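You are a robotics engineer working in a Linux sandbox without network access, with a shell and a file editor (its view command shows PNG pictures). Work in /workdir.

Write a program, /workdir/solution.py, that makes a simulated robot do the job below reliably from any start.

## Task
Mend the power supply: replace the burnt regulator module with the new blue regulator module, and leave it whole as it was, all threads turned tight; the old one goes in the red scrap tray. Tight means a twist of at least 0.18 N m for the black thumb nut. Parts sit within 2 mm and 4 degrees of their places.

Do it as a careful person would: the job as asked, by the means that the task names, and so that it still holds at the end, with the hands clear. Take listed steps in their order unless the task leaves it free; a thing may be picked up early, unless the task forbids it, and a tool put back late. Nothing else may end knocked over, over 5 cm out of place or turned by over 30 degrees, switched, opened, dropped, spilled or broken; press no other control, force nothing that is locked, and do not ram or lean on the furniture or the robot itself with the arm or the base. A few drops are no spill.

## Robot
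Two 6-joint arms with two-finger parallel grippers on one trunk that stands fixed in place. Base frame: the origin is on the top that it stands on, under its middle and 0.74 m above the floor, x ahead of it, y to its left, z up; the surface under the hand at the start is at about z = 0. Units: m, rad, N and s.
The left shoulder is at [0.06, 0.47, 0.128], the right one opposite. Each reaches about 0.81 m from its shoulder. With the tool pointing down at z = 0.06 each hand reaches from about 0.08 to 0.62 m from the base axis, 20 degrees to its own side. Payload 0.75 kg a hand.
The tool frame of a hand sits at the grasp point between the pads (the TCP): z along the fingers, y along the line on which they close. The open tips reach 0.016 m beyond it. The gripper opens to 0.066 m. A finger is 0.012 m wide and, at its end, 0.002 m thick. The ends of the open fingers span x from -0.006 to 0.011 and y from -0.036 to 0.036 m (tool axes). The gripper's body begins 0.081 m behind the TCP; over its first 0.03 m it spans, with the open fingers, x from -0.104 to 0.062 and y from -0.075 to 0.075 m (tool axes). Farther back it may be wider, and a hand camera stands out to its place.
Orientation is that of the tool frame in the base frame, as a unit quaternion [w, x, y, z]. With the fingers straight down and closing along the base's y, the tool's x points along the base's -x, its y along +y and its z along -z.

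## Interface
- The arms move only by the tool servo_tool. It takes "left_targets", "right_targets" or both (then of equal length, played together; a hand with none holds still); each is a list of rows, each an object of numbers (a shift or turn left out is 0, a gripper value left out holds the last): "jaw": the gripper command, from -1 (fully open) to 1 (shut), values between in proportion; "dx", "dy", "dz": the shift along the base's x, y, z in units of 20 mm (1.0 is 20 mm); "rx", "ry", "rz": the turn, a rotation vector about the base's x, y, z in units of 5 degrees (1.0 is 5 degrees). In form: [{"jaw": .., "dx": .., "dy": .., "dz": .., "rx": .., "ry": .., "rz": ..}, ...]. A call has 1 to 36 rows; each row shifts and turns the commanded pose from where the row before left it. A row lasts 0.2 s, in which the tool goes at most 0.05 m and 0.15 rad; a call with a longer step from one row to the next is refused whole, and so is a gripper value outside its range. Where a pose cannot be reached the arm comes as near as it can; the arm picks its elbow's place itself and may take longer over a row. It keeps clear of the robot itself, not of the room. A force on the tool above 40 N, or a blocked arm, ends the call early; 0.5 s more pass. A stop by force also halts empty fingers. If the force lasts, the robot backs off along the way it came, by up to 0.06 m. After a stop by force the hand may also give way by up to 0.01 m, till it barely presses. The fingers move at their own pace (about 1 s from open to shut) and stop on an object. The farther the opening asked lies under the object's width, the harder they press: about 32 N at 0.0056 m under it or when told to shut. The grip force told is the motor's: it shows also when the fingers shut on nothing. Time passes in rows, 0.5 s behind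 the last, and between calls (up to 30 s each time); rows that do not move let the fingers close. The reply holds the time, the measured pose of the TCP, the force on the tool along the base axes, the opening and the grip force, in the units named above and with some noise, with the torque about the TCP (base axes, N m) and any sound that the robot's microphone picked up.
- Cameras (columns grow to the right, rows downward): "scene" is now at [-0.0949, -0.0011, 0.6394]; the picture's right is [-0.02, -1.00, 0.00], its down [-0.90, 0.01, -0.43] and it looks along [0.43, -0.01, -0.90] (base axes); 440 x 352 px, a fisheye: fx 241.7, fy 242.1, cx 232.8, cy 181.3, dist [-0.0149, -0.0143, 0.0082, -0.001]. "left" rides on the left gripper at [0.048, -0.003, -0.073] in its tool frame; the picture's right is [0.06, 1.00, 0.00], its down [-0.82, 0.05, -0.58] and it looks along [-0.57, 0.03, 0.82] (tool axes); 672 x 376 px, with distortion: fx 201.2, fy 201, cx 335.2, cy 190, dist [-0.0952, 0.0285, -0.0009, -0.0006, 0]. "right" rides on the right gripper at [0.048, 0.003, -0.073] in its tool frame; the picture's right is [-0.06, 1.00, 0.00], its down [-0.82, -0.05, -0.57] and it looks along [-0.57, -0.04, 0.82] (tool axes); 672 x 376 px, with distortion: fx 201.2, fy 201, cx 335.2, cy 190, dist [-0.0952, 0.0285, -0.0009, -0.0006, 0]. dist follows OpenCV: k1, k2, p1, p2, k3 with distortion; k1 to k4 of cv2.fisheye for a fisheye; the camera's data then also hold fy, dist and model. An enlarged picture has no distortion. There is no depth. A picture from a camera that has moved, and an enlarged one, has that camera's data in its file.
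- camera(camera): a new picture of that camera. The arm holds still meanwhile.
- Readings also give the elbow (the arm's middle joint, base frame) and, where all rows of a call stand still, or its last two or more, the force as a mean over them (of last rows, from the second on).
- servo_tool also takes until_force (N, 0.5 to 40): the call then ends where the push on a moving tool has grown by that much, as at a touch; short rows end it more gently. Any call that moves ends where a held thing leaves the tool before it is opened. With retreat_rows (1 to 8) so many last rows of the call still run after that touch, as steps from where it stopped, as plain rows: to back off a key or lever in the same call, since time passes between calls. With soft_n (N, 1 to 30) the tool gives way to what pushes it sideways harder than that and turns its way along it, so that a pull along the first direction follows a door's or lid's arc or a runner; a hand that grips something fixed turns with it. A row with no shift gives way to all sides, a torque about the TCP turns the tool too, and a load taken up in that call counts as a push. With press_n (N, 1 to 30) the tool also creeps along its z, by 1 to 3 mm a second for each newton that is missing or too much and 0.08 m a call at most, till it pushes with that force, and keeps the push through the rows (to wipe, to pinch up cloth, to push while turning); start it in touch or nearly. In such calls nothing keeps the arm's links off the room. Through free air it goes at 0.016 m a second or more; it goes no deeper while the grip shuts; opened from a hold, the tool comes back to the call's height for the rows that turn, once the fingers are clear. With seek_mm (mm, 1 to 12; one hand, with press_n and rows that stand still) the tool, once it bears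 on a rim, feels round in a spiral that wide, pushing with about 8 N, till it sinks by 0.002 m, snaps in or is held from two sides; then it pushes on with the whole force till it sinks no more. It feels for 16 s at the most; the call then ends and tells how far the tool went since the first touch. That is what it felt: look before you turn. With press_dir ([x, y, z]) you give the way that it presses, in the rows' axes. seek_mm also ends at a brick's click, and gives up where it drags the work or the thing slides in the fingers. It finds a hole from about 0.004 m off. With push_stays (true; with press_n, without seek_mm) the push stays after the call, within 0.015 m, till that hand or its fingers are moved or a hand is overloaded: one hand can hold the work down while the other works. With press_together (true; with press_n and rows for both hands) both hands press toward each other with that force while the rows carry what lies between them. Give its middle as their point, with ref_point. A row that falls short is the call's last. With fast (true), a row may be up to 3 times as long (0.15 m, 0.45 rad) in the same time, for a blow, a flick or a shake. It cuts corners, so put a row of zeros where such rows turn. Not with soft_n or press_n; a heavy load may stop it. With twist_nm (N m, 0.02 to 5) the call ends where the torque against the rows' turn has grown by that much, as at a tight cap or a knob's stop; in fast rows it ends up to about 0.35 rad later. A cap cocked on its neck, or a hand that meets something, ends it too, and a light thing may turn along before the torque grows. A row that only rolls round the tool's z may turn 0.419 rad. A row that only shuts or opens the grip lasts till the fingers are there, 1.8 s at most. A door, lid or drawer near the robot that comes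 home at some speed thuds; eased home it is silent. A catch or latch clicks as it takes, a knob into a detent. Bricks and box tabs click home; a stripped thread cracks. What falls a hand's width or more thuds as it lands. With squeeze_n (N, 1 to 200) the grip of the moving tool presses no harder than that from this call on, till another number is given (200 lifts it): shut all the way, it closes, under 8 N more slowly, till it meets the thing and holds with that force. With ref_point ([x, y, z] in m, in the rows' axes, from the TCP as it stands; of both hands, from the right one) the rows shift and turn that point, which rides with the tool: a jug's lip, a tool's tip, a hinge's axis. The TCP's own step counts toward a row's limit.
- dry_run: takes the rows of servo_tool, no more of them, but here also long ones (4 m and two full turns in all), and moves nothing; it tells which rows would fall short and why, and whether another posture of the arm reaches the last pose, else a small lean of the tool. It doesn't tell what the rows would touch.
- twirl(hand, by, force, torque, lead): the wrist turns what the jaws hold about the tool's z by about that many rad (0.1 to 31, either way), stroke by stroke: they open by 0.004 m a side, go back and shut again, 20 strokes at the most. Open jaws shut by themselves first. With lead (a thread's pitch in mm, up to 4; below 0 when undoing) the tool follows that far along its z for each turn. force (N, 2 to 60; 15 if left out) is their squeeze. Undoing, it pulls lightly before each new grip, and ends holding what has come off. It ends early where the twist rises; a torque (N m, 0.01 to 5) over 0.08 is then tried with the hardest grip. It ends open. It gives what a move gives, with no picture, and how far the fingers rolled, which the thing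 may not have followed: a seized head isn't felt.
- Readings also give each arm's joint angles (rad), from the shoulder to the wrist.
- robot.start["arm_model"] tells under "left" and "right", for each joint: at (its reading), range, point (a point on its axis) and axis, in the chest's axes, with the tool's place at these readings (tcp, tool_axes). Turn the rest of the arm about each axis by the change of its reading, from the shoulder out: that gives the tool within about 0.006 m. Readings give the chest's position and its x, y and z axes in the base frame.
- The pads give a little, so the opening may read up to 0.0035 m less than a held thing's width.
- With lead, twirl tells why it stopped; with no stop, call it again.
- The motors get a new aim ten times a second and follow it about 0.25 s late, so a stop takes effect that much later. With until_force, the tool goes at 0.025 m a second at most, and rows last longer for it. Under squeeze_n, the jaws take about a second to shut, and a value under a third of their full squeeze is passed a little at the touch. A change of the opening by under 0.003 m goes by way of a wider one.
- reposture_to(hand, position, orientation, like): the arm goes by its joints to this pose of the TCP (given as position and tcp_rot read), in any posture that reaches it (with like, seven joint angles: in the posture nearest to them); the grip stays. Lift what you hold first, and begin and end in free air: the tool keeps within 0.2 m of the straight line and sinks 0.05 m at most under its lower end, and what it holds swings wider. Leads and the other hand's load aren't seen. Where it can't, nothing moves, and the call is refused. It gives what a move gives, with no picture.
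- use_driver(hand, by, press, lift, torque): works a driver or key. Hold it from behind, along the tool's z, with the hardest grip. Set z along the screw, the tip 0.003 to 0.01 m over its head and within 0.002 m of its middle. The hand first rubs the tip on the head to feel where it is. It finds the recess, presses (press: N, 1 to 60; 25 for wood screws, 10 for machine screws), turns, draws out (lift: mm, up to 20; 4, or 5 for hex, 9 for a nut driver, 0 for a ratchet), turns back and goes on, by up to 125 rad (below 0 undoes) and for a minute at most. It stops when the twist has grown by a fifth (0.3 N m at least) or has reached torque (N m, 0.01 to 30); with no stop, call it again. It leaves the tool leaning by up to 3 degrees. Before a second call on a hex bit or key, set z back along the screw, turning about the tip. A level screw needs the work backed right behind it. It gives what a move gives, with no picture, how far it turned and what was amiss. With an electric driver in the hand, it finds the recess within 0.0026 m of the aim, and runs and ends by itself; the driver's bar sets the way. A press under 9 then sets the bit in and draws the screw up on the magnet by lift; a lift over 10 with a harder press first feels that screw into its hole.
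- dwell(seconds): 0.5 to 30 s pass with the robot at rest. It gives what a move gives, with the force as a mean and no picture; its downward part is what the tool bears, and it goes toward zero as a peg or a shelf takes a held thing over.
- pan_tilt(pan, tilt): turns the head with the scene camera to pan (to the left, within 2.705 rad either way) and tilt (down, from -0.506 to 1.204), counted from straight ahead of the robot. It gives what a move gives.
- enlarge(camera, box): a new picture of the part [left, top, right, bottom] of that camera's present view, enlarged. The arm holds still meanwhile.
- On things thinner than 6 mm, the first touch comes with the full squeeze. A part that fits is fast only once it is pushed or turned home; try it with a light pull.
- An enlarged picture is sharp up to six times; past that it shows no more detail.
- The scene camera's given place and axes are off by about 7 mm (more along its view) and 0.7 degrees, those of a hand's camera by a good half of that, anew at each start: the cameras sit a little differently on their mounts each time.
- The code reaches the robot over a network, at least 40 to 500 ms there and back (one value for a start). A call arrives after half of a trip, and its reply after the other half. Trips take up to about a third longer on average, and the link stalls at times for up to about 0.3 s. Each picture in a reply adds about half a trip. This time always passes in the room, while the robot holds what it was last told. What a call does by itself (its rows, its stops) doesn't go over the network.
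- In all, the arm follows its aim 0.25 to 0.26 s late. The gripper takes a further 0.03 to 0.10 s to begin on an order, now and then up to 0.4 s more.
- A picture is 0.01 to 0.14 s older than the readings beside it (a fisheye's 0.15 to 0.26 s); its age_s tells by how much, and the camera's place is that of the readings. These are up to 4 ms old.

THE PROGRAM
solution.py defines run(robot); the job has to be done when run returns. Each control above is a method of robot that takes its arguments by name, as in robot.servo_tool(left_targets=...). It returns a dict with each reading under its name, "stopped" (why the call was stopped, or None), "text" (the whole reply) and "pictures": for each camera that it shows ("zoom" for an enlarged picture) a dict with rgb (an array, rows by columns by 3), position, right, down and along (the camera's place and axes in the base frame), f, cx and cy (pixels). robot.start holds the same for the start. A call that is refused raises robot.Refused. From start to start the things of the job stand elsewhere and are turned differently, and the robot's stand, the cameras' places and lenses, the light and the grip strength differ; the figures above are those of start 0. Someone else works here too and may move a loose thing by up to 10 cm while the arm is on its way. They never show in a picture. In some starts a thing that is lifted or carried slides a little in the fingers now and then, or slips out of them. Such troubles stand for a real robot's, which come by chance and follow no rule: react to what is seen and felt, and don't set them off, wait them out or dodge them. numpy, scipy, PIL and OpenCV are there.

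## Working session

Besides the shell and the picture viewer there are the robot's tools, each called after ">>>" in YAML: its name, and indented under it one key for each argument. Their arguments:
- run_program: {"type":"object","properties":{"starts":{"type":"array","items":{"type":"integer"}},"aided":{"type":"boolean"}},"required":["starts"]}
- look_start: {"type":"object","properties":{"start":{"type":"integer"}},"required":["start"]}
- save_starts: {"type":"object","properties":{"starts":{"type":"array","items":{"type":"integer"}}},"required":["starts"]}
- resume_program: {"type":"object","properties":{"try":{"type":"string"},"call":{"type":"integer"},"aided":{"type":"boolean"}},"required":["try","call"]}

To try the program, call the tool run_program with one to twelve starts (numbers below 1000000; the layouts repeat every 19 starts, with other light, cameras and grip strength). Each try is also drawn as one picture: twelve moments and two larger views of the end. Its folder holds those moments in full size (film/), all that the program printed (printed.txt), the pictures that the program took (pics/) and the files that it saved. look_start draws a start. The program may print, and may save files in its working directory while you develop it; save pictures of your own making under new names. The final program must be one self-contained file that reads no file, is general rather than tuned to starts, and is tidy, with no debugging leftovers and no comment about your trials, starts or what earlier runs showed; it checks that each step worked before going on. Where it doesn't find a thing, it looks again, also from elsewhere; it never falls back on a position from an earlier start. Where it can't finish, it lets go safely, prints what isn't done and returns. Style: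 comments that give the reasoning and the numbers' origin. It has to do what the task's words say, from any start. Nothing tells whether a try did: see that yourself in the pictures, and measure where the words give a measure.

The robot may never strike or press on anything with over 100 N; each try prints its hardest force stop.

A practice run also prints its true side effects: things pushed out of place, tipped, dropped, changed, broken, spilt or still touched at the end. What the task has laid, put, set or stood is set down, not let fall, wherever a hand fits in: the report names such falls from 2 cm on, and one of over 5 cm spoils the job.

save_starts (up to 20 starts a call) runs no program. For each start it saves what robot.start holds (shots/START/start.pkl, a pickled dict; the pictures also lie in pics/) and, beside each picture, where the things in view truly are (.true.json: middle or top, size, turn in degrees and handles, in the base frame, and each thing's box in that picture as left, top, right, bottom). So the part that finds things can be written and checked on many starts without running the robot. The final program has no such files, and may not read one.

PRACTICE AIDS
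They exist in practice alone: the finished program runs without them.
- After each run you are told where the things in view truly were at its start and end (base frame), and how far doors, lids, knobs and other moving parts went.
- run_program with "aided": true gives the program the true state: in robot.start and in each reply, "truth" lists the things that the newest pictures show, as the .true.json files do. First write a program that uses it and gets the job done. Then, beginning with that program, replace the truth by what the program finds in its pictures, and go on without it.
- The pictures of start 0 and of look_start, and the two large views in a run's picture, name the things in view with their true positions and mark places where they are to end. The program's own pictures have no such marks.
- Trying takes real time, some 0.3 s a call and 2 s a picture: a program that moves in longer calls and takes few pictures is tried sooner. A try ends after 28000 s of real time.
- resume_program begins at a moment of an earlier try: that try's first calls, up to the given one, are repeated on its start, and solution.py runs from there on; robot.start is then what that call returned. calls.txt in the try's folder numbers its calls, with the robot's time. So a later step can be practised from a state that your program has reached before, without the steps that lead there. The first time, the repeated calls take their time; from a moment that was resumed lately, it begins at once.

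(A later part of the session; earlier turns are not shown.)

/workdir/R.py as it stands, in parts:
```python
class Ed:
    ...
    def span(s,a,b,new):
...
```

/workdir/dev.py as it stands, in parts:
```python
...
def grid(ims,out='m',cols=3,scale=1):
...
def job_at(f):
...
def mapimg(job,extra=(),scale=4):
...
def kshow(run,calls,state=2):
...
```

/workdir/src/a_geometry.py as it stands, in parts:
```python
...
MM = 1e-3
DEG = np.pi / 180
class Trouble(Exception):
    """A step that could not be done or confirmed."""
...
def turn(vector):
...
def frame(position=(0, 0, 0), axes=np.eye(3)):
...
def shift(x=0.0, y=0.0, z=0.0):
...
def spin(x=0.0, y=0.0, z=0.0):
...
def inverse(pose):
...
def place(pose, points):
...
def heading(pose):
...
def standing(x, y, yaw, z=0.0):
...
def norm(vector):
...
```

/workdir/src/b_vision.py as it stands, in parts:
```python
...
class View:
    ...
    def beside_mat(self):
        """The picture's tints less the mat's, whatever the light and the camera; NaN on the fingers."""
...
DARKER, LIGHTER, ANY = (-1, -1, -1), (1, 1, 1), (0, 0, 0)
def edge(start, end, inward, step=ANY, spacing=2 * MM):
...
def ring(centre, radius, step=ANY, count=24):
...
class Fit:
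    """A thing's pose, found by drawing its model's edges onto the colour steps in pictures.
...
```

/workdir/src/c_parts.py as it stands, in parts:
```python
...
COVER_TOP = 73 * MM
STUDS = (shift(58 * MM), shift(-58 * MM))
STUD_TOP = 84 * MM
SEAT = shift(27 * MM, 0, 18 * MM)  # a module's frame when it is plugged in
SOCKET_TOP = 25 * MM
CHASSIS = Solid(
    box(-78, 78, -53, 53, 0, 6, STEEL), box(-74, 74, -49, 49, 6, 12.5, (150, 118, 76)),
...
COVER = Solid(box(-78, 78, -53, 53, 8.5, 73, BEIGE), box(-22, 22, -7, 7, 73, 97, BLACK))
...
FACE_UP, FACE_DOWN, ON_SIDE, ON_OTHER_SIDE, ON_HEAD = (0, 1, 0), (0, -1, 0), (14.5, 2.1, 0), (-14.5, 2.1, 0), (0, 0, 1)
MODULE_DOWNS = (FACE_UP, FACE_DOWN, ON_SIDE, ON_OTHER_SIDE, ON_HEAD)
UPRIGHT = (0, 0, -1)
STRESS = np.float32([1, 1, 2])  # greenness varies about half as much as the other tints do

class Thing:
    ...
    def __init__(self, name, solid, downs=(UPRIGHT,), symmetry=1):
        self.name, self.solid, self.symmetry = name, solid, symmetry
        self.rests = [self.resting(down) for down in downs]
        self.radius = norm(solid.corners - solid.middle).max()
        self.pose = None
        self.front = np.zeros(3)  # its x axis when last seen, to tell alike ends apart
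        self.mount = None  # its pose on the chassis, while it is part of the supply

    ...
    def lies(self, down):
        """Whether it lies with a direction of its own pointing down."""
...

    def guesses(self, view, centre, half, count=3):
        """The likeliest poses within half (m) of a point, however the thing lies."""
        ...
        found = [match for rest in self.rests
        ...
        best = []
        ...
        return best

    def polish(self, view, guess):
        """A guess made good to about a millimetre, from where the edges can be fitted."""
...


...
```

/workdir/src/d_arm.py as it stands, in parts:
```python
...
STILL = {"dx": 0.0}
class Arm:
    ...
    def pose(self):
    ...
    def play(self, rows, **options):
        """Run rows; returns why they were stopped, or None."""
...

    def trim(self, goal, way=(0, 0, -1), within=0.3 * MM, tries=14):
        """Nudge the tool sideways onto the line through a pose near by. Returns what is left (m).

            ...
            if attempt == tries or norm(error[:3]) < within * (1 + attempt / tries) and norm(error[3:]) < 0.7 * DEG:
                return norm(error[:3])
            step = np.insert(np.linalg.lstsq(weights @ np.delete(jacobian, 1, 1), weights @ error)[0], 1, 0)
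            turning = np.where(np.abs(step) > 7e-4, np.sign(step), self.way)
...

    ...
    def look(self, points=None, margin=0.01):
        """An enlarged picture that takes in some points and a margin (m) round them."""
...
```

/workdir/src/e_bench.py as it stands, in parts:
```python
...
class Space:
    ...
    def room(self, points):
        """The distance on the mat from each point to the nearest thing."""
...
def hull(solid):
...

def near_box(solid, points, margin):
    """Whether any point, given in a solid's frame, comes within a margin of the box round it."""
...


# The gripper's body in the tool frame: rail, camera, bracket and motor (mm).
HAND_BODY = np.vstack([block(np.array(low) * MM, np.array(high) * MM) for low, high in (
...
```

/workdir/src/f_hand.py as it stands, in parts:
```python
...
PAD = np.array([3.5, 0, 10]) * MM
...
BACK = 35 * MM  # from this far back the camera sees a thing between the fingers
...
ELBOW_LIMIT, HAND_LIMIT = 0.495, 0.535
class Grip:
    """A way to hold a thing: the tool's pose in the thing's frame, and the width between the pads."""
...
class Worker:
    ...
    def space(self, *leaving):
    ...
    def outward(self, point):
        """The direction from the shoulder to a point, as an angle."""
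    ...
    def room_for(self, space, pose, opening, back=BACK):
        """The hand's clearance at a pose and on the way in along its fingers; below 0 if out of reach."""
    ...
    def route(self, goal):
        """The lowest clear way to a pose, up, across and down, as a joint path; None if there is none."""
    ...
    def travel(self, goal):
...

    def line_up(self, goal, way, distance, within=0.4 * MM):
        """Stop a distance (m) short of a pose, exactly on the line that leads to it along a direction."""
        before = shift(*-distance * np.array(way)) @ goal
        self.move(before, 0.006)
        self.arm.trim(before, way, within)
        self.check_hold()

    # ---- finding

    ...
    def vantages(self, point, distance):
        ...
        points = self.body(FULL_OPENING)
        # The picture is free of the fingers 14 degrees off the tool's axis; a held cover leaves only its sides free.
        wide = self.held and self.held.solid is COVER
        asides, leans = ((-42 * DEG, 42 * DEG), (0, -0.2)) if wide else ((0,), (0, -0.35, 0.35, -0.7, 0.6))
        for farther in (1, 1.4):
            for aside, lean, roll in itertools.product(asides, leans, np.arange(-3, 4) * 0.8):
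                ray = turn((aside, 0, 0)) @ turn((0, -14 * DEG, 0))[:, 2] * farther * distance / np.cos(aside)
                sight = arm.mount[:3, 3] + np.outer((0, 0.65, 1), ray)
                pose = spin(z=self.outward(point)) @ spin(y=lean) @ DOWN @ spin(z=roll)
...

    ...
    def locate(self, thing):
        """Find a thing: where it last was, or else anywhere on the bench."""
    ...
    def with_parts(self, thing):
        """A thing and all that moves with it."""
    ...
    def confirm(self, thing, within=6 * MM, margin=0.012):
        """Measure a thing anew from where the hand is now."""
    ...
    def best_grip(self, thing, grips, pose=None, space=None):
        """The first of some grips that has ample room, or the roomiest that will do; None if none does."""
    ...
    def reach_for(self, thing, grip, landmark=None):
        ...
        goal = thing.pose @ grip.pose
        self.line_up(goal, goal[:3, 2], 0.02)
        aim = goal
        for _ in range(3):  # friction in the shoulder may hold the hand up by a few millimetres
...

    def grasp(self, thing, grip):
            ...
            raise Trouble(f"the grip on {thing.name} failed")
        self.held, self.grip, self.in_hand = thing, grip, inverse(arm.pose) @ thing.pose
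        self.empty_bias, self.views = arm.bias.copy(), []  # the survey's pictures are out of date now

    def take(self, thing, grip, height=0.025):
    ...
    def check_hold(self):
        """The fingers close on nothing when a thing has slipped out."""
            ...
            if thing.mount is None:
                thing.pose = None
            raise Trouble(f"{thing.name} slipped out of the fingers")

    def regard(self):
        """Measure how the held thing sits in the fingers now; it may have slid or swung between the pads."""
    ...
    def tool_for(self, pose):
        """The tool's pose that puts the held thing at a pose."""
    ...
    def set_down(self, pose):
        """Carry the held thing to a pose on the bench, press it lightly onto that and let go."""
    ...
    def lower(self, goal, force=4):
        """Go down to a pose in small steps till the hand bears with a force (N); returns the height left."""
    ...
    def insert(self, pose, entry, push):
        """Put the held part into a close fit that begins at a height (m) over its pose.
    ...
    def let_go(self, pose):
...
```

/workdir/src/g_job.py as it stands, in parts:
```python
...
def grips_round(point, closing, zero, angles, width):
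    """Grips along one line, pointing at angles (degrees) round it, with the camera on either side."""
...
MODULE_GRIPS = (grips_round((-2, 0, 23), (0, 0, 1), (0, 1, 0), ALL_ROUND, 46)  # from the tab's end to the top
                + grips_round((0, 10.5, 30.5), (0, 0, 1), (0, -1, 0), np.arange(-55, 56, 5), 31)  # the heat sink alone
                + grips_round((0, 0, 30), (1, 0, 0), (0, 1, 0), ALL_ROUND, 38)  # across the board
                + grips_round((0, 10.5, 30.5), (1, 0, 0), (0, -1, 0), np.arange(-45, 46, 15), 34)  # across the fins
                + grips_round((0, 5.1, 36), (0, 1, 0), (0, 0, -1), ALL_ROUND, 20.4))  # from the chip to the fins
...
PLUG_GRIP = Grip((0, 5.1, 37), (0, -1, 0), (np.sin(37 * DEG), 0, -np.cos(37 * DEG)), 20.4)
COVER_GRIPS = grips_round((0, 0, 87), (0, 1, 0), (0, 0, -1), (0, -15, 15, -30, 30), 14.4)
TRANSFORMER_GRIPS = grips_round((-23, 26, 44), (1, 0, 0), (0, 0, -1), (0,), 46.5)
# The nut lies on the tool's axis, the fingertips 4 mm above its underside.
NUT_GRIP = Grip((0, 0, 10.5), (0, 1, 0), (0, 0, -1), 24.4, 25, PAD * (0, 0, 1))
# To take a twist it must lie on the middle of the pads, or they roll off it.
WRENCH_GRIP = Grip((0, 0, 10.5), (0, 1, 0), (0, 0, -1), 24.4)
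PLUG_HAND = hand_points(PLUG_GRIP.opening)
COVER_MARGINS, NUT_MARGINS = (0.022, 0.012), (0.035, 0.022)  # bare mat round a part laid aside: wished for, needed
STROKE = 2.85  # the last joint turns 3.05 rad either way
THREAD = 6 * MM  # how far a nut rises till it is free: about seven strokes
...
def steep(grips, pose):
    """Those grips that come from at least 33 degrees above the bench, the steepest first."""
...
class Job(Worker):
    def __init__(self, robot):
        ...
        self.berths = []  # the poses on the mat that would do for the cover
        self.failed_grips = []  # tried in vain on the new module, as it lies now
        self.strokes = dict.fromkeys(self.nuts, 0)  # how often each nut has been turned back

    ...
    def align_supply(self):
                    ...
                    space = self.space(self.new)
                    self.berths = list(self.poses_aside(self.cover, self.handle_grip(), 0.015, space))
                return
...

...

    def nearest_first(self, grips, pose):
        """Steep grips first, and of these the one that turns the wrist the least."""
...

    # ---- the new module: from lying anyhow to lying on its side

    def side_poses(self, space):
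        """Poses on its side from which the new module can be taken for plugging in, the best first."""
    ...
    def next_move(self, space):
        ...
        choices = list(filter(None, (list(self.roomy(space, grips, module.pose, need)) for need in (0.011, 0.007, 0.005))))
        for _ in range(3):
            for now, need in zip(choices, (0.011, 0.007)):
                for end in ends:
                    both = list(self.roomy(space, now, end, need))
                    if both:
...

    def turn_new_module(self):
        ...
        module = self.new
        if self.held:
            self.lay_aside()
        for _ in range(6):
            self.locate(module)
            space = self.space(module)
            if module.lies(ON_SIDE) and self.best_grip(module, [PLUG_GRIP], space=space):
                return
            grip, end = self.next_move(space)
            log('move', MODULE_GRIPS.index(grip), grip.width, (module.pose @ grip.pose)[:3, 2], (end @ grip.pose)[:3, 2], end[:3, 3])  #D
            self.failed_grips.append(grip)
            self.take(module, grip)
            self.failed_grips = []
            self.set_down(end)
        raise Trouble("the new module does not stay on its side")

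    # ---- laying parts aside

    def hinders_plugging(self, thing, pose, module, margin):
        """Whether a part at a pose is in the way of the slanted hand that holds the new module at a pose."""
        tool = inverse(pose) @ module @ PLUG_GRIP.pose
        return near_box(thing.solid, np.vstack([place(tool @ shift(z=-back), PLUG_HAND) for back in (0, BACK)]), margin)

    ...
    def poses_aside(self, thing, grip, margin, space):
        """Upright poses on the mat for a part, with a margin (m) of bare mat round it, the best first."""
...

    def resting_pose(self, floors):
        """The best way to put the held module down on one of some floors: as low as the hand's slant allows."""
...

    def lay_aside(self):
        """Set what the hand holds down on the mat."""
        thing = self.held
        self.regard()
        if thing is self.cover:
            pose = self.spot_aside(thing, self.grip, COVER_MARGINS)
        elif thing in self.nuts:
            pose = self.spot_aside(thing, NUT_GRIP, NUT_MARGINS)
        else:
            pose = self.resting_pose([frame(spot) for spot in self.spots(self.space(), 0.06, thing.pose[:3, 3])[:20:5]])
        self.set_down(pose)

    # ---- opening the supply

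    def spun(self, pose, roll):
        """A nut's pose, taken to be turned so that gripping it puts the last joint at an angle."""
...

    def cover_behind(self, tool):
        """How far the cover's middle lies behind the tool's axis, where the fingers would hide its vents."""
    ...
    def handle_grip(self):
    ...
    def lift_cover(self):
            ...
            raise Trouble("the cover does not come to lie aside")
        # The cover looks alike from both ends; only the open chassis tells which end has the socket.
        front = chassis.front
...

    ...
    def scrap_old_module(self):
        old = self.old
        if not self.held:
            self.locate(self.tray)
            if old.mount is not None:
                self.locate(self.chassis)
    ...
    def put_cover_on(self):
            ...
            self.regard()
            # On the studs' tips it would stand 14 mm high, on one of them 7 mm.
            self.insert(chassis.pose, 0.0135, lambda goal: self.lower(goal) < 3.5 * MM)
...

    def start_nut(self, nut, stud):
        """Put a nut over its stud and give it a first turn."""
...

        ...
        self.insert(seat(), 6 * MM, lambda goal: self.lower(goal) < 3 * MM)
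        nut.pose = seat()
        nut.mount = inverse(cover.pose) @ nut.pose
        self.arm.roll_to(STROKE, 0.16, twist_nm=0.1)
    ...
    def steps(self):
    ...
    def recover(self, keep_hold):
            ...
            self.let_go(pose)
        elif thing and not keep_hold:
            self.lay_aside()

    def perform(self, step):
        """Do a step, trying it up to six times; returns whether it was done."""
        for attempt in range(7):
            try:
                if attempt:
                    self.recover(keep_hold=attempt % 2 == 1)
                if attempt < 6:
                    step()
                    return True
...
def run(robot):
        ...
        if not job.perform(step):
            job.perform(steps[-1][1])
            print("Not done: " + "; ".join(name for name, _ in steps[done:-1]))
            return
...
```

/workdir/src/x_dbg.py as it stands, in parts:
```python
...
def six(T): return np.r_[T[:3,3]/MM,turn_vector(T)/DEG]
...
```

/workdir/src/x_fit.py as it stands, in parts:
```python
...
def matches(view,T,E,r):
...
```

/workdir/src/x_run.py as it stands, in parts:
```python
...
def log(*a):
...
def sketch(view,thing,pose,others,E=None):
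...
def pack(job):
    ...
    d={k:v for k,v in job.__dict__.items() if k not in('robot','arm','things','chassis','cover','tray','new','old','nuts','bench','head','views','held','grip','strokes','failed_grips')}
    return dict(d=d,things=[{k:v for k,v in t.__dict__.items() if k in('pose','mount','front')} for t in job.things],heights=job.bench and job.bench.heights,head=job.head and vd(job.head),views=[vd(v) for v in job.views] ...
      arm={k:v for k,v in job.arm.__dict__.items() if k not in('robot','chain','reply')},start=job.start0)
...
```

```bash
cd /workdir && cat > /tmp/t2.py <<'E'
exec(open('/workdir/dev.py').read())
for run,c in (('047_start1',673),('053_start10',620),('053_start18',507),('041_start1',552),('050_start8',489),('040_start2',332),('050_start5',128),('039_start2',95)):
    print('##',run)
    try: job,K,ids=kshow(run,range(c-4,c+1),state=2)
    except Exception as e: print(e)
    L=open('runs/%s/calls.txt'%run).read().split('\n'); print([l[:60] for l in L if l.split() and l.split()[0] in (str(c-1),str(c),str(c-2))])
E
python3 /tmp/t2.py | cut -c1-200; ls runs/053_start10 | grep -v "^[fv]0\|^[fv]1" | head -40; cat runs/053_start10/calls.txt | head -3
```

```text
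## 047_start1
list index out of range
['671 1078.1 s servo_tool', '672 1078.3 s enlarge', '673 1081.8 s servo_tool']
## 053_start10
616 [384.52 439.43  86.1 ] q [ 0.1   0.01  2.05 -0.02  1.07  0.02] dq [ -3.23 -24.42   5.46  -4.97  -7.05   0.35] F [3.7 0.3 3.2] 
617 [382.71 438.72 122.55] q [ 0.11 -0.04  1.98 -0.03  1.21  0.02] dq [ -4.73 -44.75  -6.48  -5.68 -12.99   1.28] F [-0.2 -0.7 -6.7] 
618 [383.01 438.72 123.05] q [ 0.11 -0.04  1.98 -0.03  1.21  0.02] dq [ -4.7  -43.85  -5.74  -5.55 -12.66  -0.72] F [-0.6 -0.6 -6.6] 
620 [403.95 224.17 216.25] q [ 0.62  0.21  1.33 -0.02  1.58 -0.52] dq [  0.53 -17.33   3.32   2.45 -15.91  -9.14] F [ 2.  -1.4  0.9] stopped in row 17 (left hand): the held thing left the tool; the co
['618 1047.5 s servo_tool', '619 1047.8 s enlarge', '620 1052.3 s servo_tool']
## 053_start18
503 [399.   416.24  86.73] q [ 0.16  0.06  1.99 -0.08  1.09 -1.71] dq [ -5.49 -12.05  -9.75  11.1   11.41 -12.96] F [ 5.3 -1.5  4.5] 
504 [397.25 417.28 124.03] q [ 0.16  0.    1.92 -0.08  1.22 -1.71] dq [ -6.12 -30.57 -24.63  12.91  15.08 -14.8 ] F [-0.4  0.5 -6.4] 
505 [397.46 416.58 124.77] q [ 0.16  0.    1.92 -0.08  1.22 -1.71] dq [ -6.4  -28.94 -23.98   9.91  15.69 -13.97] F [ 0.4  0.2 -4.7] 
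507 [270.37 272.41 209.65] q [ 0.75 -0.23  1.88 -0.07  1.49 -1.73] dq [181.47 -79.94   0.72  14.82  61.28 -12.98] F [-2.4  2.6 -0.4] stopped in row 12 (left hand): the held thing left the tool; the co
['505 770.0 s servo_tool', '506 770.2 s enlarge', '507 773.6 s servo_tool']
## 041_start1
[Errno 2] No such file or directory: 'runs/041_start1/klog.pkl'
['550 947.4 s servo_tool', '551 947.6 s enlarge', '552 951.3 s servo_tool']
## 050_start8
485 [139.07 -43.14 105.78] q [ 1.42  0.61  1.06  0.04  1.44 -0.55] dq [ -1.39 -16.19   6.25   4.14 -17.72   0.9 ] F [-1.7 10.1 -1.9] 
486 [139.98 -44.13  89.51] q [ 1.41  0.62  1.11  0.04  1.38 -0.55] dq [ -0.56 -13.23  14.04   3.18 -19.68   2.2 ] F [ 0.6 -1.9  3.3] 
487 [140.16 -43.52  87.22] q [ 1.41  0.62  1.11  0.04  1.38 -0.55] dq [  0.34 -28.86   7.4    2.24 -14.22   2.38] F [ 0.8 -4.8  0.1] 
488 [140.26 -43.31  87.22] q [ 1.41  0.62  1.11  0.04  1.38 -0.55] dq [  0.59 -28.12   6.1    2.23 -13.68   2.65] F [ 0.  -4.1  0.3] 
489 [142.07 -43.58 121.02] q [ 1.41  0.61  1.02  0.04  1.49 -0.55] dq [  0.84 -51.87  -4.35   4.92  -7.54  -2.97] F [ 1.2 -5.4  1.5] stopped in row 10 (left hand): the held thing left the tool; the co
['487 784.2 s servo_tool', '488 785.5 s servo_tool', '489 788.5 s servo_tool']
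## 040_start2
[Errno 2] No such file or directory: 'runs/040_start2/klog.pkl'
['330 496.9 s servo_tool', '331 499.1 s servo_tool', '332 501.5 s servo_tool']
## 050_start5
124 [415.24 355.07  25.58] q [ 0.61  0.16  2.27 -1.05  0.64  1.9 ] dq [ -0.34  -0.55  -6.37 -12.06  -4.22  21.6 ] F [-5.   1.8  2. ] 
125 [416.43 354.97  25.85] q [ 0.6   0.16  2.27 -1.06  0.63  1.9 ] dq [  3.06 -15.28  -5.44  -9.24   1.49  17.  ] F [-3.1  0.9 -1.7] 
126 [416.84 354.77  26.15] q [ 0.6   0.16  2.27 -1.06  0.63  1.91] dq [  3.36 -14.76  -5.59  -6.03   3.15  14.1 ] F [-0.2  1.2  0. ] 
127 [417.15 354.41  51.97] q [ 0.6   0.1   2.24 -0.95  0.69  1.77] dq [  2.58 -29.    -6.04 -15.87   1.52  22.19] F [ 0.6 -1.2 -4.5] 
128 [415.43 355.73 118.17] q [ 0.59 -0.06  2.15 -0.72  0.84  1.52] dq [-522.32  138.07  213.76 2254.88 -476.68 -374.75] F [-1.   1.5 -1.1] stopped in row 8 (left hand): the held thing left the tool; t
['126 225.3 s servo_tool', '127 227.5 s servo_tool', '128 230.0 s servo_tool']
## 039_start2
[Errno 2] No such file or directory: 'runs/039_start2/klog.pkl'
['93 143.7 s servo_tool', '94 145.9 s servo_tool', '95 151.6 s servo_tool']
calls.txt
film
film.png
klog.pkl
log.txt
pics
printed.txt
solution.py
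state00.pkl
state01.pkl
state02.pkl
state03.pkl
state04.pkl
state05.pkl
state06.pkl
state07.pkl
state08.pkl
state09.pkl
state10.pkl
state11.pkl
state12.pkl
state13.pkl
survey511.pkl
survey661.pkl
survey67.pkl
1 0.9 s reposture_to
2 3.1 s servo_tool
3 4.1 s reposture_to
```

```bash
cd /workdir && ./L 053_start14 76 | grep -v "fit \|truth\|down\| at " | head -30 | cut -c1-170; cat > /tmp/t3.py <<'E'
exec(open('/workdir/dev.py').read())
job=job_at('runs/053_start14/state02.pkl'); import time
t=time.time(); space=job.space(job.new); ends=list(job.side_poses(space)); print(len(job.berths),len(ends),time.time()-t)
B=job.berths; job.berths=[]; ends2=list(job.side_poses(space)); print(len(ends2))
ex=[(np.array([b[:3,3] for b in B]),(0,160,0))]
if ends: ex.append((np.array([b[:3,3] for b in ends]),(0,0,255)))
ex.append((np.array([b[:3,3] for b in ends2]),(255,0,255)))
im=mapimg(job,ex); 
grid([im[100:760,100:760],cv2.resize(job.head.rgb,(660,660))],cols=2)
E
python3 /tmp/t3.py
```

```text
[78] move 190 0.038 [-0. -0. -1.] [ 0. 0. -1.] [0.36 0.22 0.02]
[79] travel 1 13 7
[89] grasp the new module 0.037 31.8
[90] travel 2 43 1
[94] in hand the new module [ 0.45 0.14 3.68 0.38 -1.87 0.03]
[103] travel 1 6 7
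[107] move 41 0.046 [ 0.06 -0.5 -0.87] [ 0.15 -0.77 -0.62] [0.4 0.19 0.02]
[108] travel 2 42 6
[118] grasp the new module 0.0449 31.2
[119] travel 3 42 4
[123] in hand the new module [-2.14 0.14 0.53 -1.02 -0.79 -0.64]
[133] travel 3 24 5
[137] move 30 0.046 [ 0.05 -0.24 -0.97] [-0.17 -0.17 -0.97] [0.12 0.09 0.02]
[138] travel 3 49 4
[142] TROUBLE the new module is not where it was 5 [' line 1695, in turn_new_module', 'lution.py", line 1328, in take', 'n.py", line 1302, in reach_for', 'ion.py", line 1
[142] travel 3 8 16
[146] move 31 0.046 [ 0.05 -0.24 -0.97] [-0.17 -0.17 -0.97] [0.12 0.09 0.02]
[147] travel 3 35 3
[158] grasp the new module 0.0448 31.8
[159] travel 16 22 -5
[162] in hand the new module [-0.38 0.37 -0.32 0.04 -0.36 -0.14]
[170] travel 12 44 4
[175] ===== 3 undo the first nut 289.1 cpu 36.5523
[175] travel 1 16 18
[179] travel 1 9 6
[191] grasp a thumb nut 0.0238 31.6
[196] nut -0.2065 [ 0.04 -1.61 -0.29 -0.17 0.15 0.46]
[198] grasp a thumb nut 0.0235 23.6
[203] nut 0.3358 [ 0.21 -0.85 -0.23 -0.12 0.26 0.28]
[205] grasp a thumb nut 0.0225 24.0
95 0 0.8606343269348145
33
```

View /workdir/v/m.png

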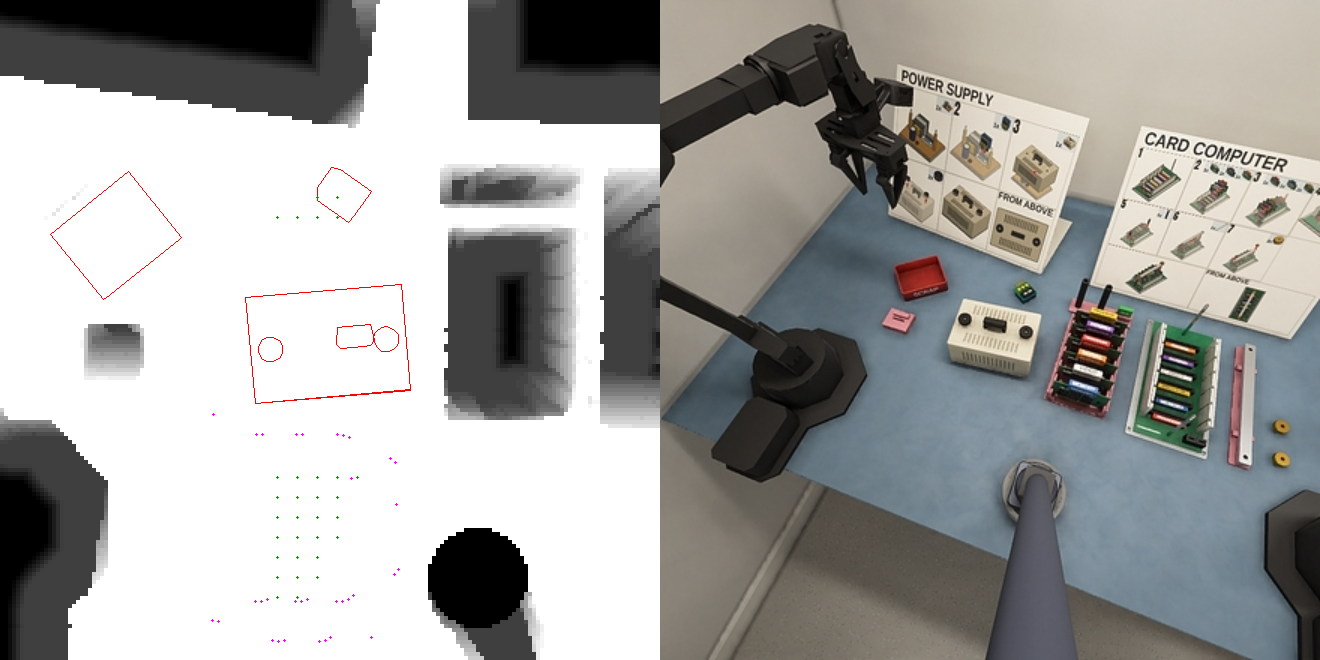

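```bash
cd /workdir && cat > /tmp/t4.py <<'E'
exec(open('/workdir/dev.py').read())
import time
def near_box2(solid,points,margin):
    for b,t,_ in (solid.parts if solid is COVER else [(solid.corners,solid.corners,0)]):
        c=np.vstack([b,t]); d=np.maximum(np.maximum(c.min(0)-points,points-c.max(0)),0)
        if norm(d).min()<margin: return True
    return False
near_box=near_box2
for run in ['047_start1','049_start0','049_start3','049_start4']+['050_start%d'%k for k in (5,6,7,8,9,11)]+['053_start%d'%k for k in (10,12,13,14,15,16,17,18)]:
    try: job=job_at('runs/%s/state02.pkl'%run)
    except Exception as e: print(run,'none'); continue
    space=job.space(job.new); B=list(job.poses_aside(job.cover,job.handle_grip(),0.012,space)); job.berths=[]; job.leaves_room=lambda *a:True
    E=list(job.side_poses(space)); out=[]
    for m in (0.025,0.018,0.012):
        Bm=[b for b in B if not job.hinders_plugging(job.cover,b,job.chassis.pose@SEAT,m)]
        Em=[e for e in E if any(not near_box(COVER,place(inverse(b)@e,job.new.solid.corners),m) and not job.hinders_plugging(job.cover,b,e,m) for b in Bm)]
        out.append((len(Bm),len(Em)))
    print(run,len(B),len(E),out,flush=True)
E
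python3 /tmp/t4.py
```

```text
047_start1 none
049_start0 243 53 [(144, 53), (165, 53), (178, 53)]
049_start3 262 43 [(256, 43), (260, 43), (260, 43)]
049_start4 218 50 [(214, 50), (215, 50), (216, 50)]
050_start5 270 49 [(255, 49), (260, 49), (265, 49)]
050_start6 259 62 [(239, 62), (247, 62), (251, 62)]
050_start7 285 57 [(283, 57), (285, 57), (285, 57)]
050_start8 416 101 [(406, 101), (410, 101), (413, 101)]
050_start9 186 56 [(175, 56), (175, 56), (177, 56)]
050_start11 578 158 [(578, 158), (578, 158), (578, 158)]
053_start10 236 41 [(227, 32), (229, 35), (229, 38)]
053_start12 432 106 [(432, 106), (432, 106), (432, 106)]
053_start13 447 107 [(443, 107), (446, 107), (446, 107)]
053_start14 98 33 [(98, 33), (98, 33), (98, 33)]
053_start15 374 94 [(360, 94), (364, 94), (368, 94)]
053_start16 165 37 [(158, 37), (165, 37), (165, 37)]
053_start17 132 40 [(124, 40), (128, 40), (131, 40)]
053_start18 371 96 [(371, 96), (371, 96), (371, 96)]
```

```bash
cd /workdir && cat > /tmp/t5.py <<'E'
exec(open('/workdir/dev.py').read())
job=job_at('runs/053_start14/state02.pkl'); space=job.space(job.new); B=job.berths; job.berths=[]; E=list(job.side_poses(space))
print([ (b[:2,3]/MM).round().tolist() for b in B if b[0,3]>.3], len(B))
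print(sum(not job.hinders_plugging(job.cover,b,job.chassis.pose@SEAT,.025) for b in B), heading(job.chassis.pose)/DEG)
B2=list(job.poses_aside(job.cover,job.handle_grip(),0.012,space)); print([ (b[:2,3]/MM).round().tolist() for b in B2 if b[0,3]>.3])
for e in E[:6]: print(e[:2,3], sum(not near_box(COVER, place(inverse(b) @ e, job.new.solid.corners), 0.02) for b in B), sum(not job.hinders_plugging(job.cover,b,e,.025) for b in B))
E
python3 /tmp/t5.py; ./L 053_start14 60 | grep -a "TROUBLE\|=====" | cut -c1-150
```

```text
[[360.0, 200.0], [360.0, 180.0], [360.0, 160.0], [360.0, 140.0], [380.0, 160.0], [380.0, 140.0]] 95
55 -84.96998681406049
[[360.0, 200.0], [360.0, 180.0], [360.0, 160.0], [380.0, 180.0], [360.0, 140.0], [380.0, 160.0], [380.0, 140.0]]
[0.12 0.09] 22 6
[0.12 0.08] 22 6
[0.1  0.13] 6 6
[0.07 0.08] 10 6
[0.14 0.13] 15 6
[0.14 0.13] 16 6
[69] ===== 1 bring the supply within reach 102.7 cpu 19.3776
[72] ===== 2 turn the new module on its side 107.6 cpu 20.6441
[75] TROUBLE there is no room to turn the new module 3 [' line 1692, in turn_new_module', 'n.py", line 1680, in next_move']
[142] TROUBLE the new module is not where it was 5 [' line 1695, in turn_new_module', 'lution.py", line 1328, in take', 'n.py", line 1302, in reach_fo
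[175] ===== 3 undo the first nut 289.1 cpu 36.5523
[272] ===== 4 undo the second nut 426.3 cpu 38.7092
[364] ===== 5 lift the cover off 559.9 cpu 40.6229
[367] TROUBLE there is no room to lay the cover aside 3 ['.py", line 1873, in lift_cover', '.py", line 1748, in spot_aside']
[370] TROUBLE there is no room to lay the cover aside 3 ['.py", line 1873, in lift_cover', '.py", line 1748, in spot_aside']
[373] TROUBLE there is no room to lay the cover aside 3 ['.py", line 1873, in lift_cover', '.py", line 1748, in spot_aside']
[376] TROUBLE there is no room to lay the cover aside 3 ['.py", line 1873, in lift_cover', '.py", line 1748, in spot_aside']
[379] TROUBLE there is no room to lay the cover aside 3 ['.py", line 1873, in lift_cover', '.py", line 1748, in spot_aside']
[382] TROUBLE there is no room to lay the cover aside 3 ['.py", line 1873, in lift_cover', '.py", line 1748, in spot_aside']
```

```bash
cd /workdir && cp -r src src_053 && cat src/a_geometry.py | sed -n 1,75p && cat R.py
```

```text
import itertools

import cv2
import numpy as np
from scipy.optimize import least_squares
from scipy.spatial.transform import Rotation

MM = 1e-3
DEG = np.pi / 180


class Trouble(Exception):
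    """A step that could not be done or confirmed."""


# ---------------------------------------------------------------- geometry

def turn(vector):
    return cv2.Rodrigues(np.asarray(vector, float))[0]


def turn_vector(frame):
    return Rotation.from_matrix(frame[:3, :3]).as_rotvec()


def frame(position=(0, 0, 0), axes=np.eye(3)):
    result = np.eye(4)
    result[:3, :3], result[:3, 3] = axes, position
    return result


def shift(x=0.0, y=0.0, z=0.0):
    return frame((x, y, z))


def spin(x=0.0, y=0.0, z=0.0):
    return frame(axes=turn((x, y, z)))


def nudge(six):
    return frame(six[:3], turn(six[3:]))


def inverse(pose):
    return frame(-pose[:3, :3].T @ pose[:3, 3], pose[:3, :3].T)


def place(pose, points):
    return np.asarray(points, float) @ pose[:3, :3].T + pose[:3, 3]


def gap(start, end):
    """Shift and turn from one pose to another, in the base's axes."""
    return np.r_[end[:3, 3] - start[:3, 3], turn_vector(end[:3, :3] @ start[:3, :3].T)]


def between(start, end, part):
    step = gap(start, end) * part
    return frame(start[:3, 3] + step[:3], turn(step[3:]) @ start[:3, :3])


def heading(pose):
    return np.arctan2(pose[1, 0], pose[0, 0])


def standing(x, y, yaw, z=0.0):
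    return shift(x, y, z) @ spin(z=yaw)


def square(columns):
    """The rotation nearest to three axes that were rounded."""
    u, _, v = np.linalg.svd(np.array(columns, float).T)
    return u @ v


class Ed:
    def __init__(s,f): s.p='/workdir/src/'+f+'.py'; s.s=open(s.p).read()
    def __call__(s,a,b):
        assert a and s.s.count(a)==1,(s.s.count(a),a)
        s.s=s.s.replace(a,b); open(s.p,'w').write(s.s)
    def span(s,a,b,new):
        "replace from a up to (not including) b"
        assert s.s.count(a)==1,(s.s.count(a),a); i=s.s.index(a); j=s.s.index(b,i+1) if b else len(s.s)
        s.s=s.s[:i]+new+s.s[j:]; open(s.p,'w').write(s.s)
```

```bash
cd /workdir && cat > /tmp/ed1.py <<'E'
import sys; sys.path.insert(0,'/workdir'); from R import Ed
r=Ed('c_parts')
r('''STUD_TOP = 84 * MM
''','''STUD_TIP = ring(np.array([0, 0, 83.5 * MM]), 2.1 * MM, LIGHTER)  # the bright flat inside its chamfer
''')
r('''SOCKET_TOP = 25 * MM
''','')
r('''STRESS = np''','''# A part that has fallen may lean any way (these directions lie 23 degrees apart) and lie on top of another.
ANY_DOWN = [(np.sqrt(1 - z * z) * np.cos(2.4 * k), np.sqrt(1 - z * z) * np.sin(2.4 * k), z)
            for k, z in enumerate(np.linspace(-1, 1, 80))]
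FALL_LEVELS = (0, 0.02, 0.045, 0.07)
STRESS = np''')
r('''        self.pose = None
''','''        self.pose, self.fallen = None, False
''')
r.span('''    def guesses(self''','''    def polish(''','''    def ranked(self, view, centre, half, rests, stride, count):
        """Scored poses, the best first, that show within half (m) of where a point does."""
        image, yaws, found = np.nan_to_num(view.beside_mat()) * STRESS, np.arange(0, 359 / self.symmetry, stride), []
        for rest, level in itertools.product(rests, FALL_LEVELS if self.fallen else (0,)):
            drop = view.eye[2] - level - place(rest, self.solid.middle)[2]
            x, y, _ = view.eye + (centre - view.eye) * drop / (view.eye[2] - centre[2])
            found += self.matches(view, image, shift(x, y, level) @ rest, half, yaws, 14, count)
        return sorted(found, key=lambda match: -match[0])

    def guesses(self, view, centre, half, count=3):
        """The likeliest places near a point, with the thing in any of its rests."""
        best = []
        for score, pose in self.ranked(view, centre, half, self.rests, 12, count):
            middle = place(pose, self.solid.middle)
            if len(best) < count and all(norm(middle - place(other, self.solid.middle)) > self.radius for _, other in best):
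                best.append((score, pose))
        return best

''')
r=Ed('e_bench')
r.span('def near_box(','# The gripper','''def distance_to(solid, points):
    """How near some points, given in a solid's frame, come to the boxes round its parts."""
    boxes = (np.vstack(part[:2]) for part in solid.parts)
    return min(norm(points - np.clip(points, corners.min(0), corners.max(0))).min() for corners in boxes)


''')
r=Ed('f_hand')
r.span('''        # The picture is free of the fingers 14''','''                sight = arm''','''        for farther in (1, 1.4):
            for lean, roll in itertools.product((0, -0.35, 0.35, -0.7, 0.6), np.arange(-3, 4) * 0.8):
                ray = turn((0, -14 * DEG, 0))[:, 2] * farther * distance  # that way the picture is free of the fingers
''')
r('''                thing.pose = None
            raise''','''                thing.pose, thing.fallen = None, True
            raise''')
r('''        self.held, self.grip, self.in_hand = thing, grip, inverse(arm.pose) @ thing.pose
''','''        self.held, self.grip, self.in_hand, thing.fallen = thing, grip, inverse(arm.pose) @ thing.pose, False
''')
r('''    def line_up(self, goal, way, distance, within=0.4 * MM):
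        """Stop a distance (m) short of a pose, exactly on the line that leads to it along a direction."""
        before = shift(*-distance * np.array(way)) @ goal
        self.move(before, 0.006)
        self.arm.trim(before, way, within)
        self.check_hold()

''','')
r('''        self.line_up(goal, goal[:3, 2], 0.02)
''','''        self.move(goal @ shift(z=-0.02), 0.006)
        self.arm.trim(goal @ shift(z=-0.02), goal[:3, 2], 0.4 * MM, 14)
''')
r=Ed('d_arm')
r('def trim(self, goal, way=(0, 0, -1), within=0.3 * MM, tries=14):','def trim(self, goal, way, within, tries):')
r('''Nudge the tool sideways onto the line through a pose near by. Returns what is left (m).''','''Nudge the tool onto the line that runs through a pose near by in a direction, to within (m) of it.''')
r('''                return norm(error[:3])
''','''                return
''')
r=Ed('g_job')
r('''# To take a twist''','''# Off the mat it is taken a little farther onto the pads, or it may tip over their edge.
CARRY_GRIP = Grip((0, 0, 10.5), (0, 1, 0), (0, 0, -1), 24.4, 25, PAD * (0.35, 0, 1))
# To take a twist''')
r('''COVER_MARGINS, NUT_MARGINS = (0.022, 0.012), (0.035, 0.022)  # bare mat round a part laid aside: wished for, needed
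''','''# Room round a part that is laid aside, and for the steps to come: ample, enough, and the last resort.
COVER_MARGINS, NUT_MARGINS, LATER_MARGINS = (0.022, 0.012, 0.007), (0.035, 0.022, 0.015), (0.025, 0.012, 0)
''')
r('''COVER_GRIPS = grips_round((0, 0, 87), (0, 1, 0), (0, 0, -1), (0, -15, 15, -30, 30), 14.4)
''','''COVER_GRIPS = grips_round((0, 0, 87), (0, 1, 0), (0, 0, -1), (0, -15, 15, -30, 30, -45, 45), 14.4)
HANDLE_END_GRIPS = grips_round((0, 0, 88), (1, 0, 0), (0, 0, -1), (0, -25, 25, -45, 45), 44)
''')
r('''self.berths = list(self.poses_aside(self.cover, self.handle_grip(), 0.015, space))''','''self.berths = list(self.places(self.cover, self.handle_grip(), COVER_MARGINS[1], space))''')
r('''        self.failed_grips = []  # tried in vain on the new module, as it lies now
''','''        self.failed_grips = []  # tried in vain on a loose part, as it lies now
''')
r.span('''    # ---- the new module: from lying anyhow''','''    def resting_pose(''','''    # ---- turning loose parts over

    def roomy(self, space, grips, pose, need=0.011):
        """Those grips that have room on a part at a pose."""
        return (grip for grip in steep(grips, pose) if self.room_for(space, pose @ grip.pose, grip.opening) > need)

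    def next_move(self, thing, grips, ends, space):
        """The grip and the end of the first of the fewest moves, three at the most, that bring a part to one of some poses."""
        spots = self.spots(space, thing.radius + 0.028, thing.pose[:3, 3])[:48:6]
        stages = [standing(*spot[:2], self.outward(spot) + yaw) @ rest
                  for spot, rest, yaw in itertools.product(spots, thing.rests[:3], np.arange(8) * np.pi / 4)]
        choices = list(filter(None, (list(self.roomy(space, grips, thing.pose, need)) for need in (0.011, 0.007, 0.005))))
        for _ in range(3):
            for now, need in zip(choices, (0.011, 0.007)):
                for end in ends:
                    both = list(self.roomy(space, now, end, need))
                    if both:
                        return min(both, key=lambda grip: max((thing.pose @ grip.pose)[2, 2], (end @ grip.pose)[2, 2])), end
            onward = []
            for end in ends:
                onward += list(self.roomy(space, [grip for grip in grips if grip not in onward], end))
            ends = [stage for stage in stages if any(self.roomy(space, onward, stage))]
        return None

    def arrange(self, thing, grips, ready, goals):
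        """Move a loose part till ready(space) holds; goals(space) gives lists of poses that would do, the best first."""
        for _ in range(6):
            if self.held:
                self.lay_aside()
            self.locate(thing)
            space, untried = self.space(thing), [grip for grip in grips if grip not in self.failed_grips]
            if ready(space):
                return
            move = next(filter(None, (self.next_move(thing, untried, ends, space) for ends in goals(space))), None)
            if not move:
                self.failed_grips = []
                raise Trouble(f"there is no room to turn {thing.name}")
            grip, end = move
            log('move', grips.index(grip), grip.width, (thing.pose @ grip.pose)[:3, 2], (end @ grip.pose)[:3, 2], end[:3, 3])  #D
            self.failed_grips.append(grip)
            self.take(thing, grip)
            self.failed_grips = []
            self.set_down(end)
        raise Trouble(f"{thing.name} does not stay as it is laid")

    def side_poses(self, space):
        """Poses on its side from which the new module can be taken for plugging in, the best first."""
        module, tried = self.new, []
        rest = module.rests[MODULE_DOWNS.index(ON_SIDE)]
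        pointing = np.arctan2(*(rest @ PLUG_GRIP.pose)[1::-1, 2])
        for spot in self.spots(space, 0.05, module.pose[:3, 3]):
            if all(norm(spot - other) > 0.03 for other in tried):
                tried.append(spot)
                # Pointing straight away from the shoulder, the slanted hand would stretch its wrist out.
                for off in np.array([45, 30, 60, 75, -45, -30, -60, -75, -90]) * DEG:
                    pose = standing(*spot[:2], self.outward(spot) + off - pointing) @ rest
                    if all(self.room_for(space, pose @ spin(x=slip) @ PLUG_GRIP.pose, PLUG_GRIP.opening) > 0.01
                           for slip in (-4 * DEG, 4 * DEG)):
                        yield pose

    def turn_new_module(self):
        """Lay the new module on its side; where it lies cramped, it is first moved into the open."""
        module = self.new

        def goals(space):
            poses = list(self.side_poses(space))
            return ([pose for pose in poses if self.leaves_room(module, pose, margin)] for margin in LATER_MARGINS)

        self.arrange(module, MODULE_GRIPS, lambda space: module.lies(ON_SIDE) and self.best_grip(module, [PLUG_GRIP], space=space),
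                     goals)

    def settle(self, thing, grips):
        """Get the cover or a nut to lie upright on the mat and out of the way, as it may not after a fall."""

        def ready(space):
            upright = abs(thing.pose[2, 3] - thing.rests[0][2, 3]) < 4 * MM and thing.pose[2, 2] > np.cos(4 * DEG)
            return upright and (not thing.fallen or self.leaves_room(thing, thing.pose, LATER_MARGINS[1])
                                and space.room(place(thing.pose, hull(thing.solid))).min() > 0)

        self.arrange(thing, grips, ready,
                     lambda space: (list(itertools.islice(poses, 40)) for poses in self.poses_aside(thing, grips[0], space)))

    # ---- laying parts aside

    def leaves_room(self, thing, pose, margin):
        """Whether a part at a pose leaves a margin (m) for plugging the new module in and for laying the cover aside."""
        if self.new.mount is not None:
            return True
        loose = {part: part.pose for part in (self.new, *self.nuts) if part.mount is None and part.pose is not None}
        loose[thing] = pose
        modules = [self.chassis.pose @ SEAT] + [loose[part] for part in loose if part is self.new]
        hands = np.vstack([place(module @ PLUG_GRIP.pose @ shift(z=-back), PLUG_HAND) for module in modules for back in (0, BACK)])
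        taken = np.vstack([hands] + [place(at, part.solid.corners) for part, at in loose.items()])
        if thing is not self.new and distance_to(thing.solid, place(inverse(pose), hands)) < margin:
            return False
        return (thing is self.cover or self.cover.mount is None or not self.berths
                or any(distance_to(COVER, place(inverse(berth), taken)) >= margin for berth in self.berths))

    def places(self, thing, grip, margin, space):
        """Upright poses on the mat for a part, with a margin (m) of bare mat round it, the best first."""
        points = hull(thing.solid)
        for spot in self.spots(space, points[:, 1].max() + margin, thing.pose[:3, 3]):
            for yaw in np.array([0, 30, -30, 60, -60, 90, -90]) * DEG:
                like = self.spun(frame(spot), 0) if thing in self.nuts else thing.pose
                pose = standing(*spot[:2], heading(like) + yaw) @ thing.rests[0]
                if (space.room(place(pose, points)).min() > margin and place(pose, points)[:, 1].max() < HAND_LIMIT - 0.01
                        and self.room_for(space, pose @ grip.pose, grip.opening) > 0.0075
                        and self.room_for(space, shift(z=0.1) @ pose @ grip.pose, grip.opening, 0) > 0.018):
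                    yield pose

    def poses_aside(self, thing, grip, space):
        """Series of poses for the cover or a nut, each less choosy than the one before."""
        for margin, later in zip(COVER_MARGINS if thing is self.cover else NUT_MARGINS, LATER_MARGINS):
            yield (pose for pose in self.places(thing, grip, margin, space) if self.leaves_room(thing, pose, later))

''')
r.span('''    def lay_aside(self):''','''    # ---- opening the supply''','''    def lay_aside(self):
        """Set what the hand holds down on the mat."""
        thing = self.held
        self.regard()
        if thing in (self.new, self.old):
            poses = [self.resting_pose([frame(spot) for spot in self.spots(self.space(), 0.06, thing.pose[:3, 3])[:20:5]])]
        else:
            poses = (pose for series in self.poses_aside(thing, self.grip, self.space())
                     for pose in itertools.islice(series, 0, 60, 5))
        for pose in poses:
            if self.route(shift(z=0.025) @ self.tool_for(pose)):
                return self.set_down(pose)
        raise Trouble(f"there is no room to lay {thing.name} aside")

''')
r('''        if self.held:
            self.lay_aside()
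        self.locate(nut)
''','''        self.settle(nut, [NUT_GRIP])
''')
r.span('''        for _ in range(3):
            if self.held:
                self.lay_aside()
            self.locate(cover)''','''        # The cover looks alike''','''        if cover.mount is not None:
            self.locate(cover)
            self.take(cover, self.handle_grip(), 0.03)
            self.move(shift(z=0.07) @ self.arm.pose)
        self.settle(cover, COVER_GRIPS + HANDLE_END_GRIPS)
''')
r.span('''            if not self.held:
                self.locate(chassis)
                self.locate(cover)''','''            # On the studs' tips''','''            self.settle(cover, COVER_GRIPS + HANDLE_END_GRIPS)
            self.locate(chassis)
            space = self.space(cover, *self.with_parts(chassis))
            grip = self.best_grip(cover, [
                grip for grip in self.nearest_first(COVER_GRIPS, chassis.pose)
                if min(self.room_for(space, shift(z=up) @ chassis.pose @ grip.pose, grip.opening, 0) for up in (0, 0.09)) > 0.01
            ], space=space)
            if not grip:
                raise Trouble("the cover's handle is out of reach")
            self.take(cover, grip, 0.04)
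            self.regard()
            self.travel(shift(z=0.09) @ self.tool_for(chassis.pose))
            self.regard()
            # The cover hides what lies below it, so it feels its way down.
            if self.lower(shift(z=0.04) @ self.tool_for(chassis.pose)) > 0:
                raise Trouble("something is in the cover's way")
''')
r.span('''        if self.held:
            self.locate(cover)
        else:
            self.locate(nut)''','''        nut.pose = seat()''','''        if self.held:
            self.locate(cover)
        else:
            self.settle(nut, [NUT_GRIP])
            space = self.space(nut)
            nut.pose = max((self.spun(nut.pose, roll) for roll in (0, -0.8, 0.8, -1.6, 1.6)),
                           key=lambda pose: min(self.room_for(space, pose @ NUT_GRIP.pose, NUT_GRIP.opening), 0.0085))
            self.take(nut, CARRY_GRIP)
        self.regard()

        def seat(stud):
            return self.spun(stud @ shift(z=COVER_TOP + THREAD - MM), 0.15 - STROKE)

        tool = self.tool_for(seat(cover.pose @ stud))
        self.travel(shift(z=0.045) @ tool @ shift(-self.cover_behind(tool)))
        self.confirm(cover)
        self.move(shift(z=0.07) @ self.tool_for(seat(cover.pose @ stud)))  # from here the stud shows past the nut
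        seated = seat(self.sight_stud(cover.pose @ stud))
        # On the stud's tip it would stand 5 mm higher.
        self.insert(seated, 6 * MM, lambda goal: self.lower(goal) < 3 * MM)
''')
r('''        nut.pose = seat()
''','''        nut.pose = seated
''')
r('''    def start_nut(self''','''    def sight_stud(self, hole):
        """Where a stud truly stands: the cover's hole leaves it 1.2 mm of play, more than the nut's does."""
        self.arm.play([STILL])
        view = self.arm.look(place(hole, STUD_TIP[:, :3]), 0.01)
        fits = [Fit([view], hole @ shift(x, y), lambda *_: STUD_TIP, np.array([1, 0.5, 0.3]) * MM, (3 * MM, 3 * MM) + (1e-5,) * 4)
                for x, y in itertools.product((0, -1.2 * MM, 1.2 * MM), repeat=2)]
        best = max(fits, key=lambda fit: fit.share)
        log('stud', best.share, six(inverse(hole) @ best.pose))  #D
        sketch(view, self.cover, best.pose, [], STUD_TIP)  #D
        return best.pose if best.share > 0.7 else hole

    def start_nut(self''')
r('''        elif thing and not keep_hold:
            self.lay_aside()
''','''        elif thing and not keep_hold:
            self.lay_aside()

    def give_up(self):
        """Let go of what is still held, on whatever lies below it, and take the hand clear."""
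        if self.held:
            while self.lower(shift(z=-0.04) @ self.arm.pose) < -7 * MM:
                pass
            self.let_go(self.arm.pose @ self.in_hand)
        self.travel(self.middle)
''')
r('''            job.perform(steps[-1][1])
''','''            job.perform(job.give_up)
''')
E
python3 /tmp/ed1.py && grep -n "guesses(" src/[a-g]_*.py && sed -i "s/if k in('pose','mount','front')/if k in('pose','mount','front','fallen')/" src/x_run.py
```

```text
src/c_parts.py:116:    def guesses(self, view, centre, half, count=3):
src/f_hand.py:247:                     for _, pose in thing.guesses(view, place(guess, thing.solid.middle), 0.03, 1)]
src/f_hand.py:255:            found += thing.guesses(view, view.eye - ray * view.eye[2] / ray[2], 0.17, 2)
src/g_job.py:101:            for _, guess in self.cover.guesses(self.head, np.array([0.28, 0.14]), 0.22, 5):
```

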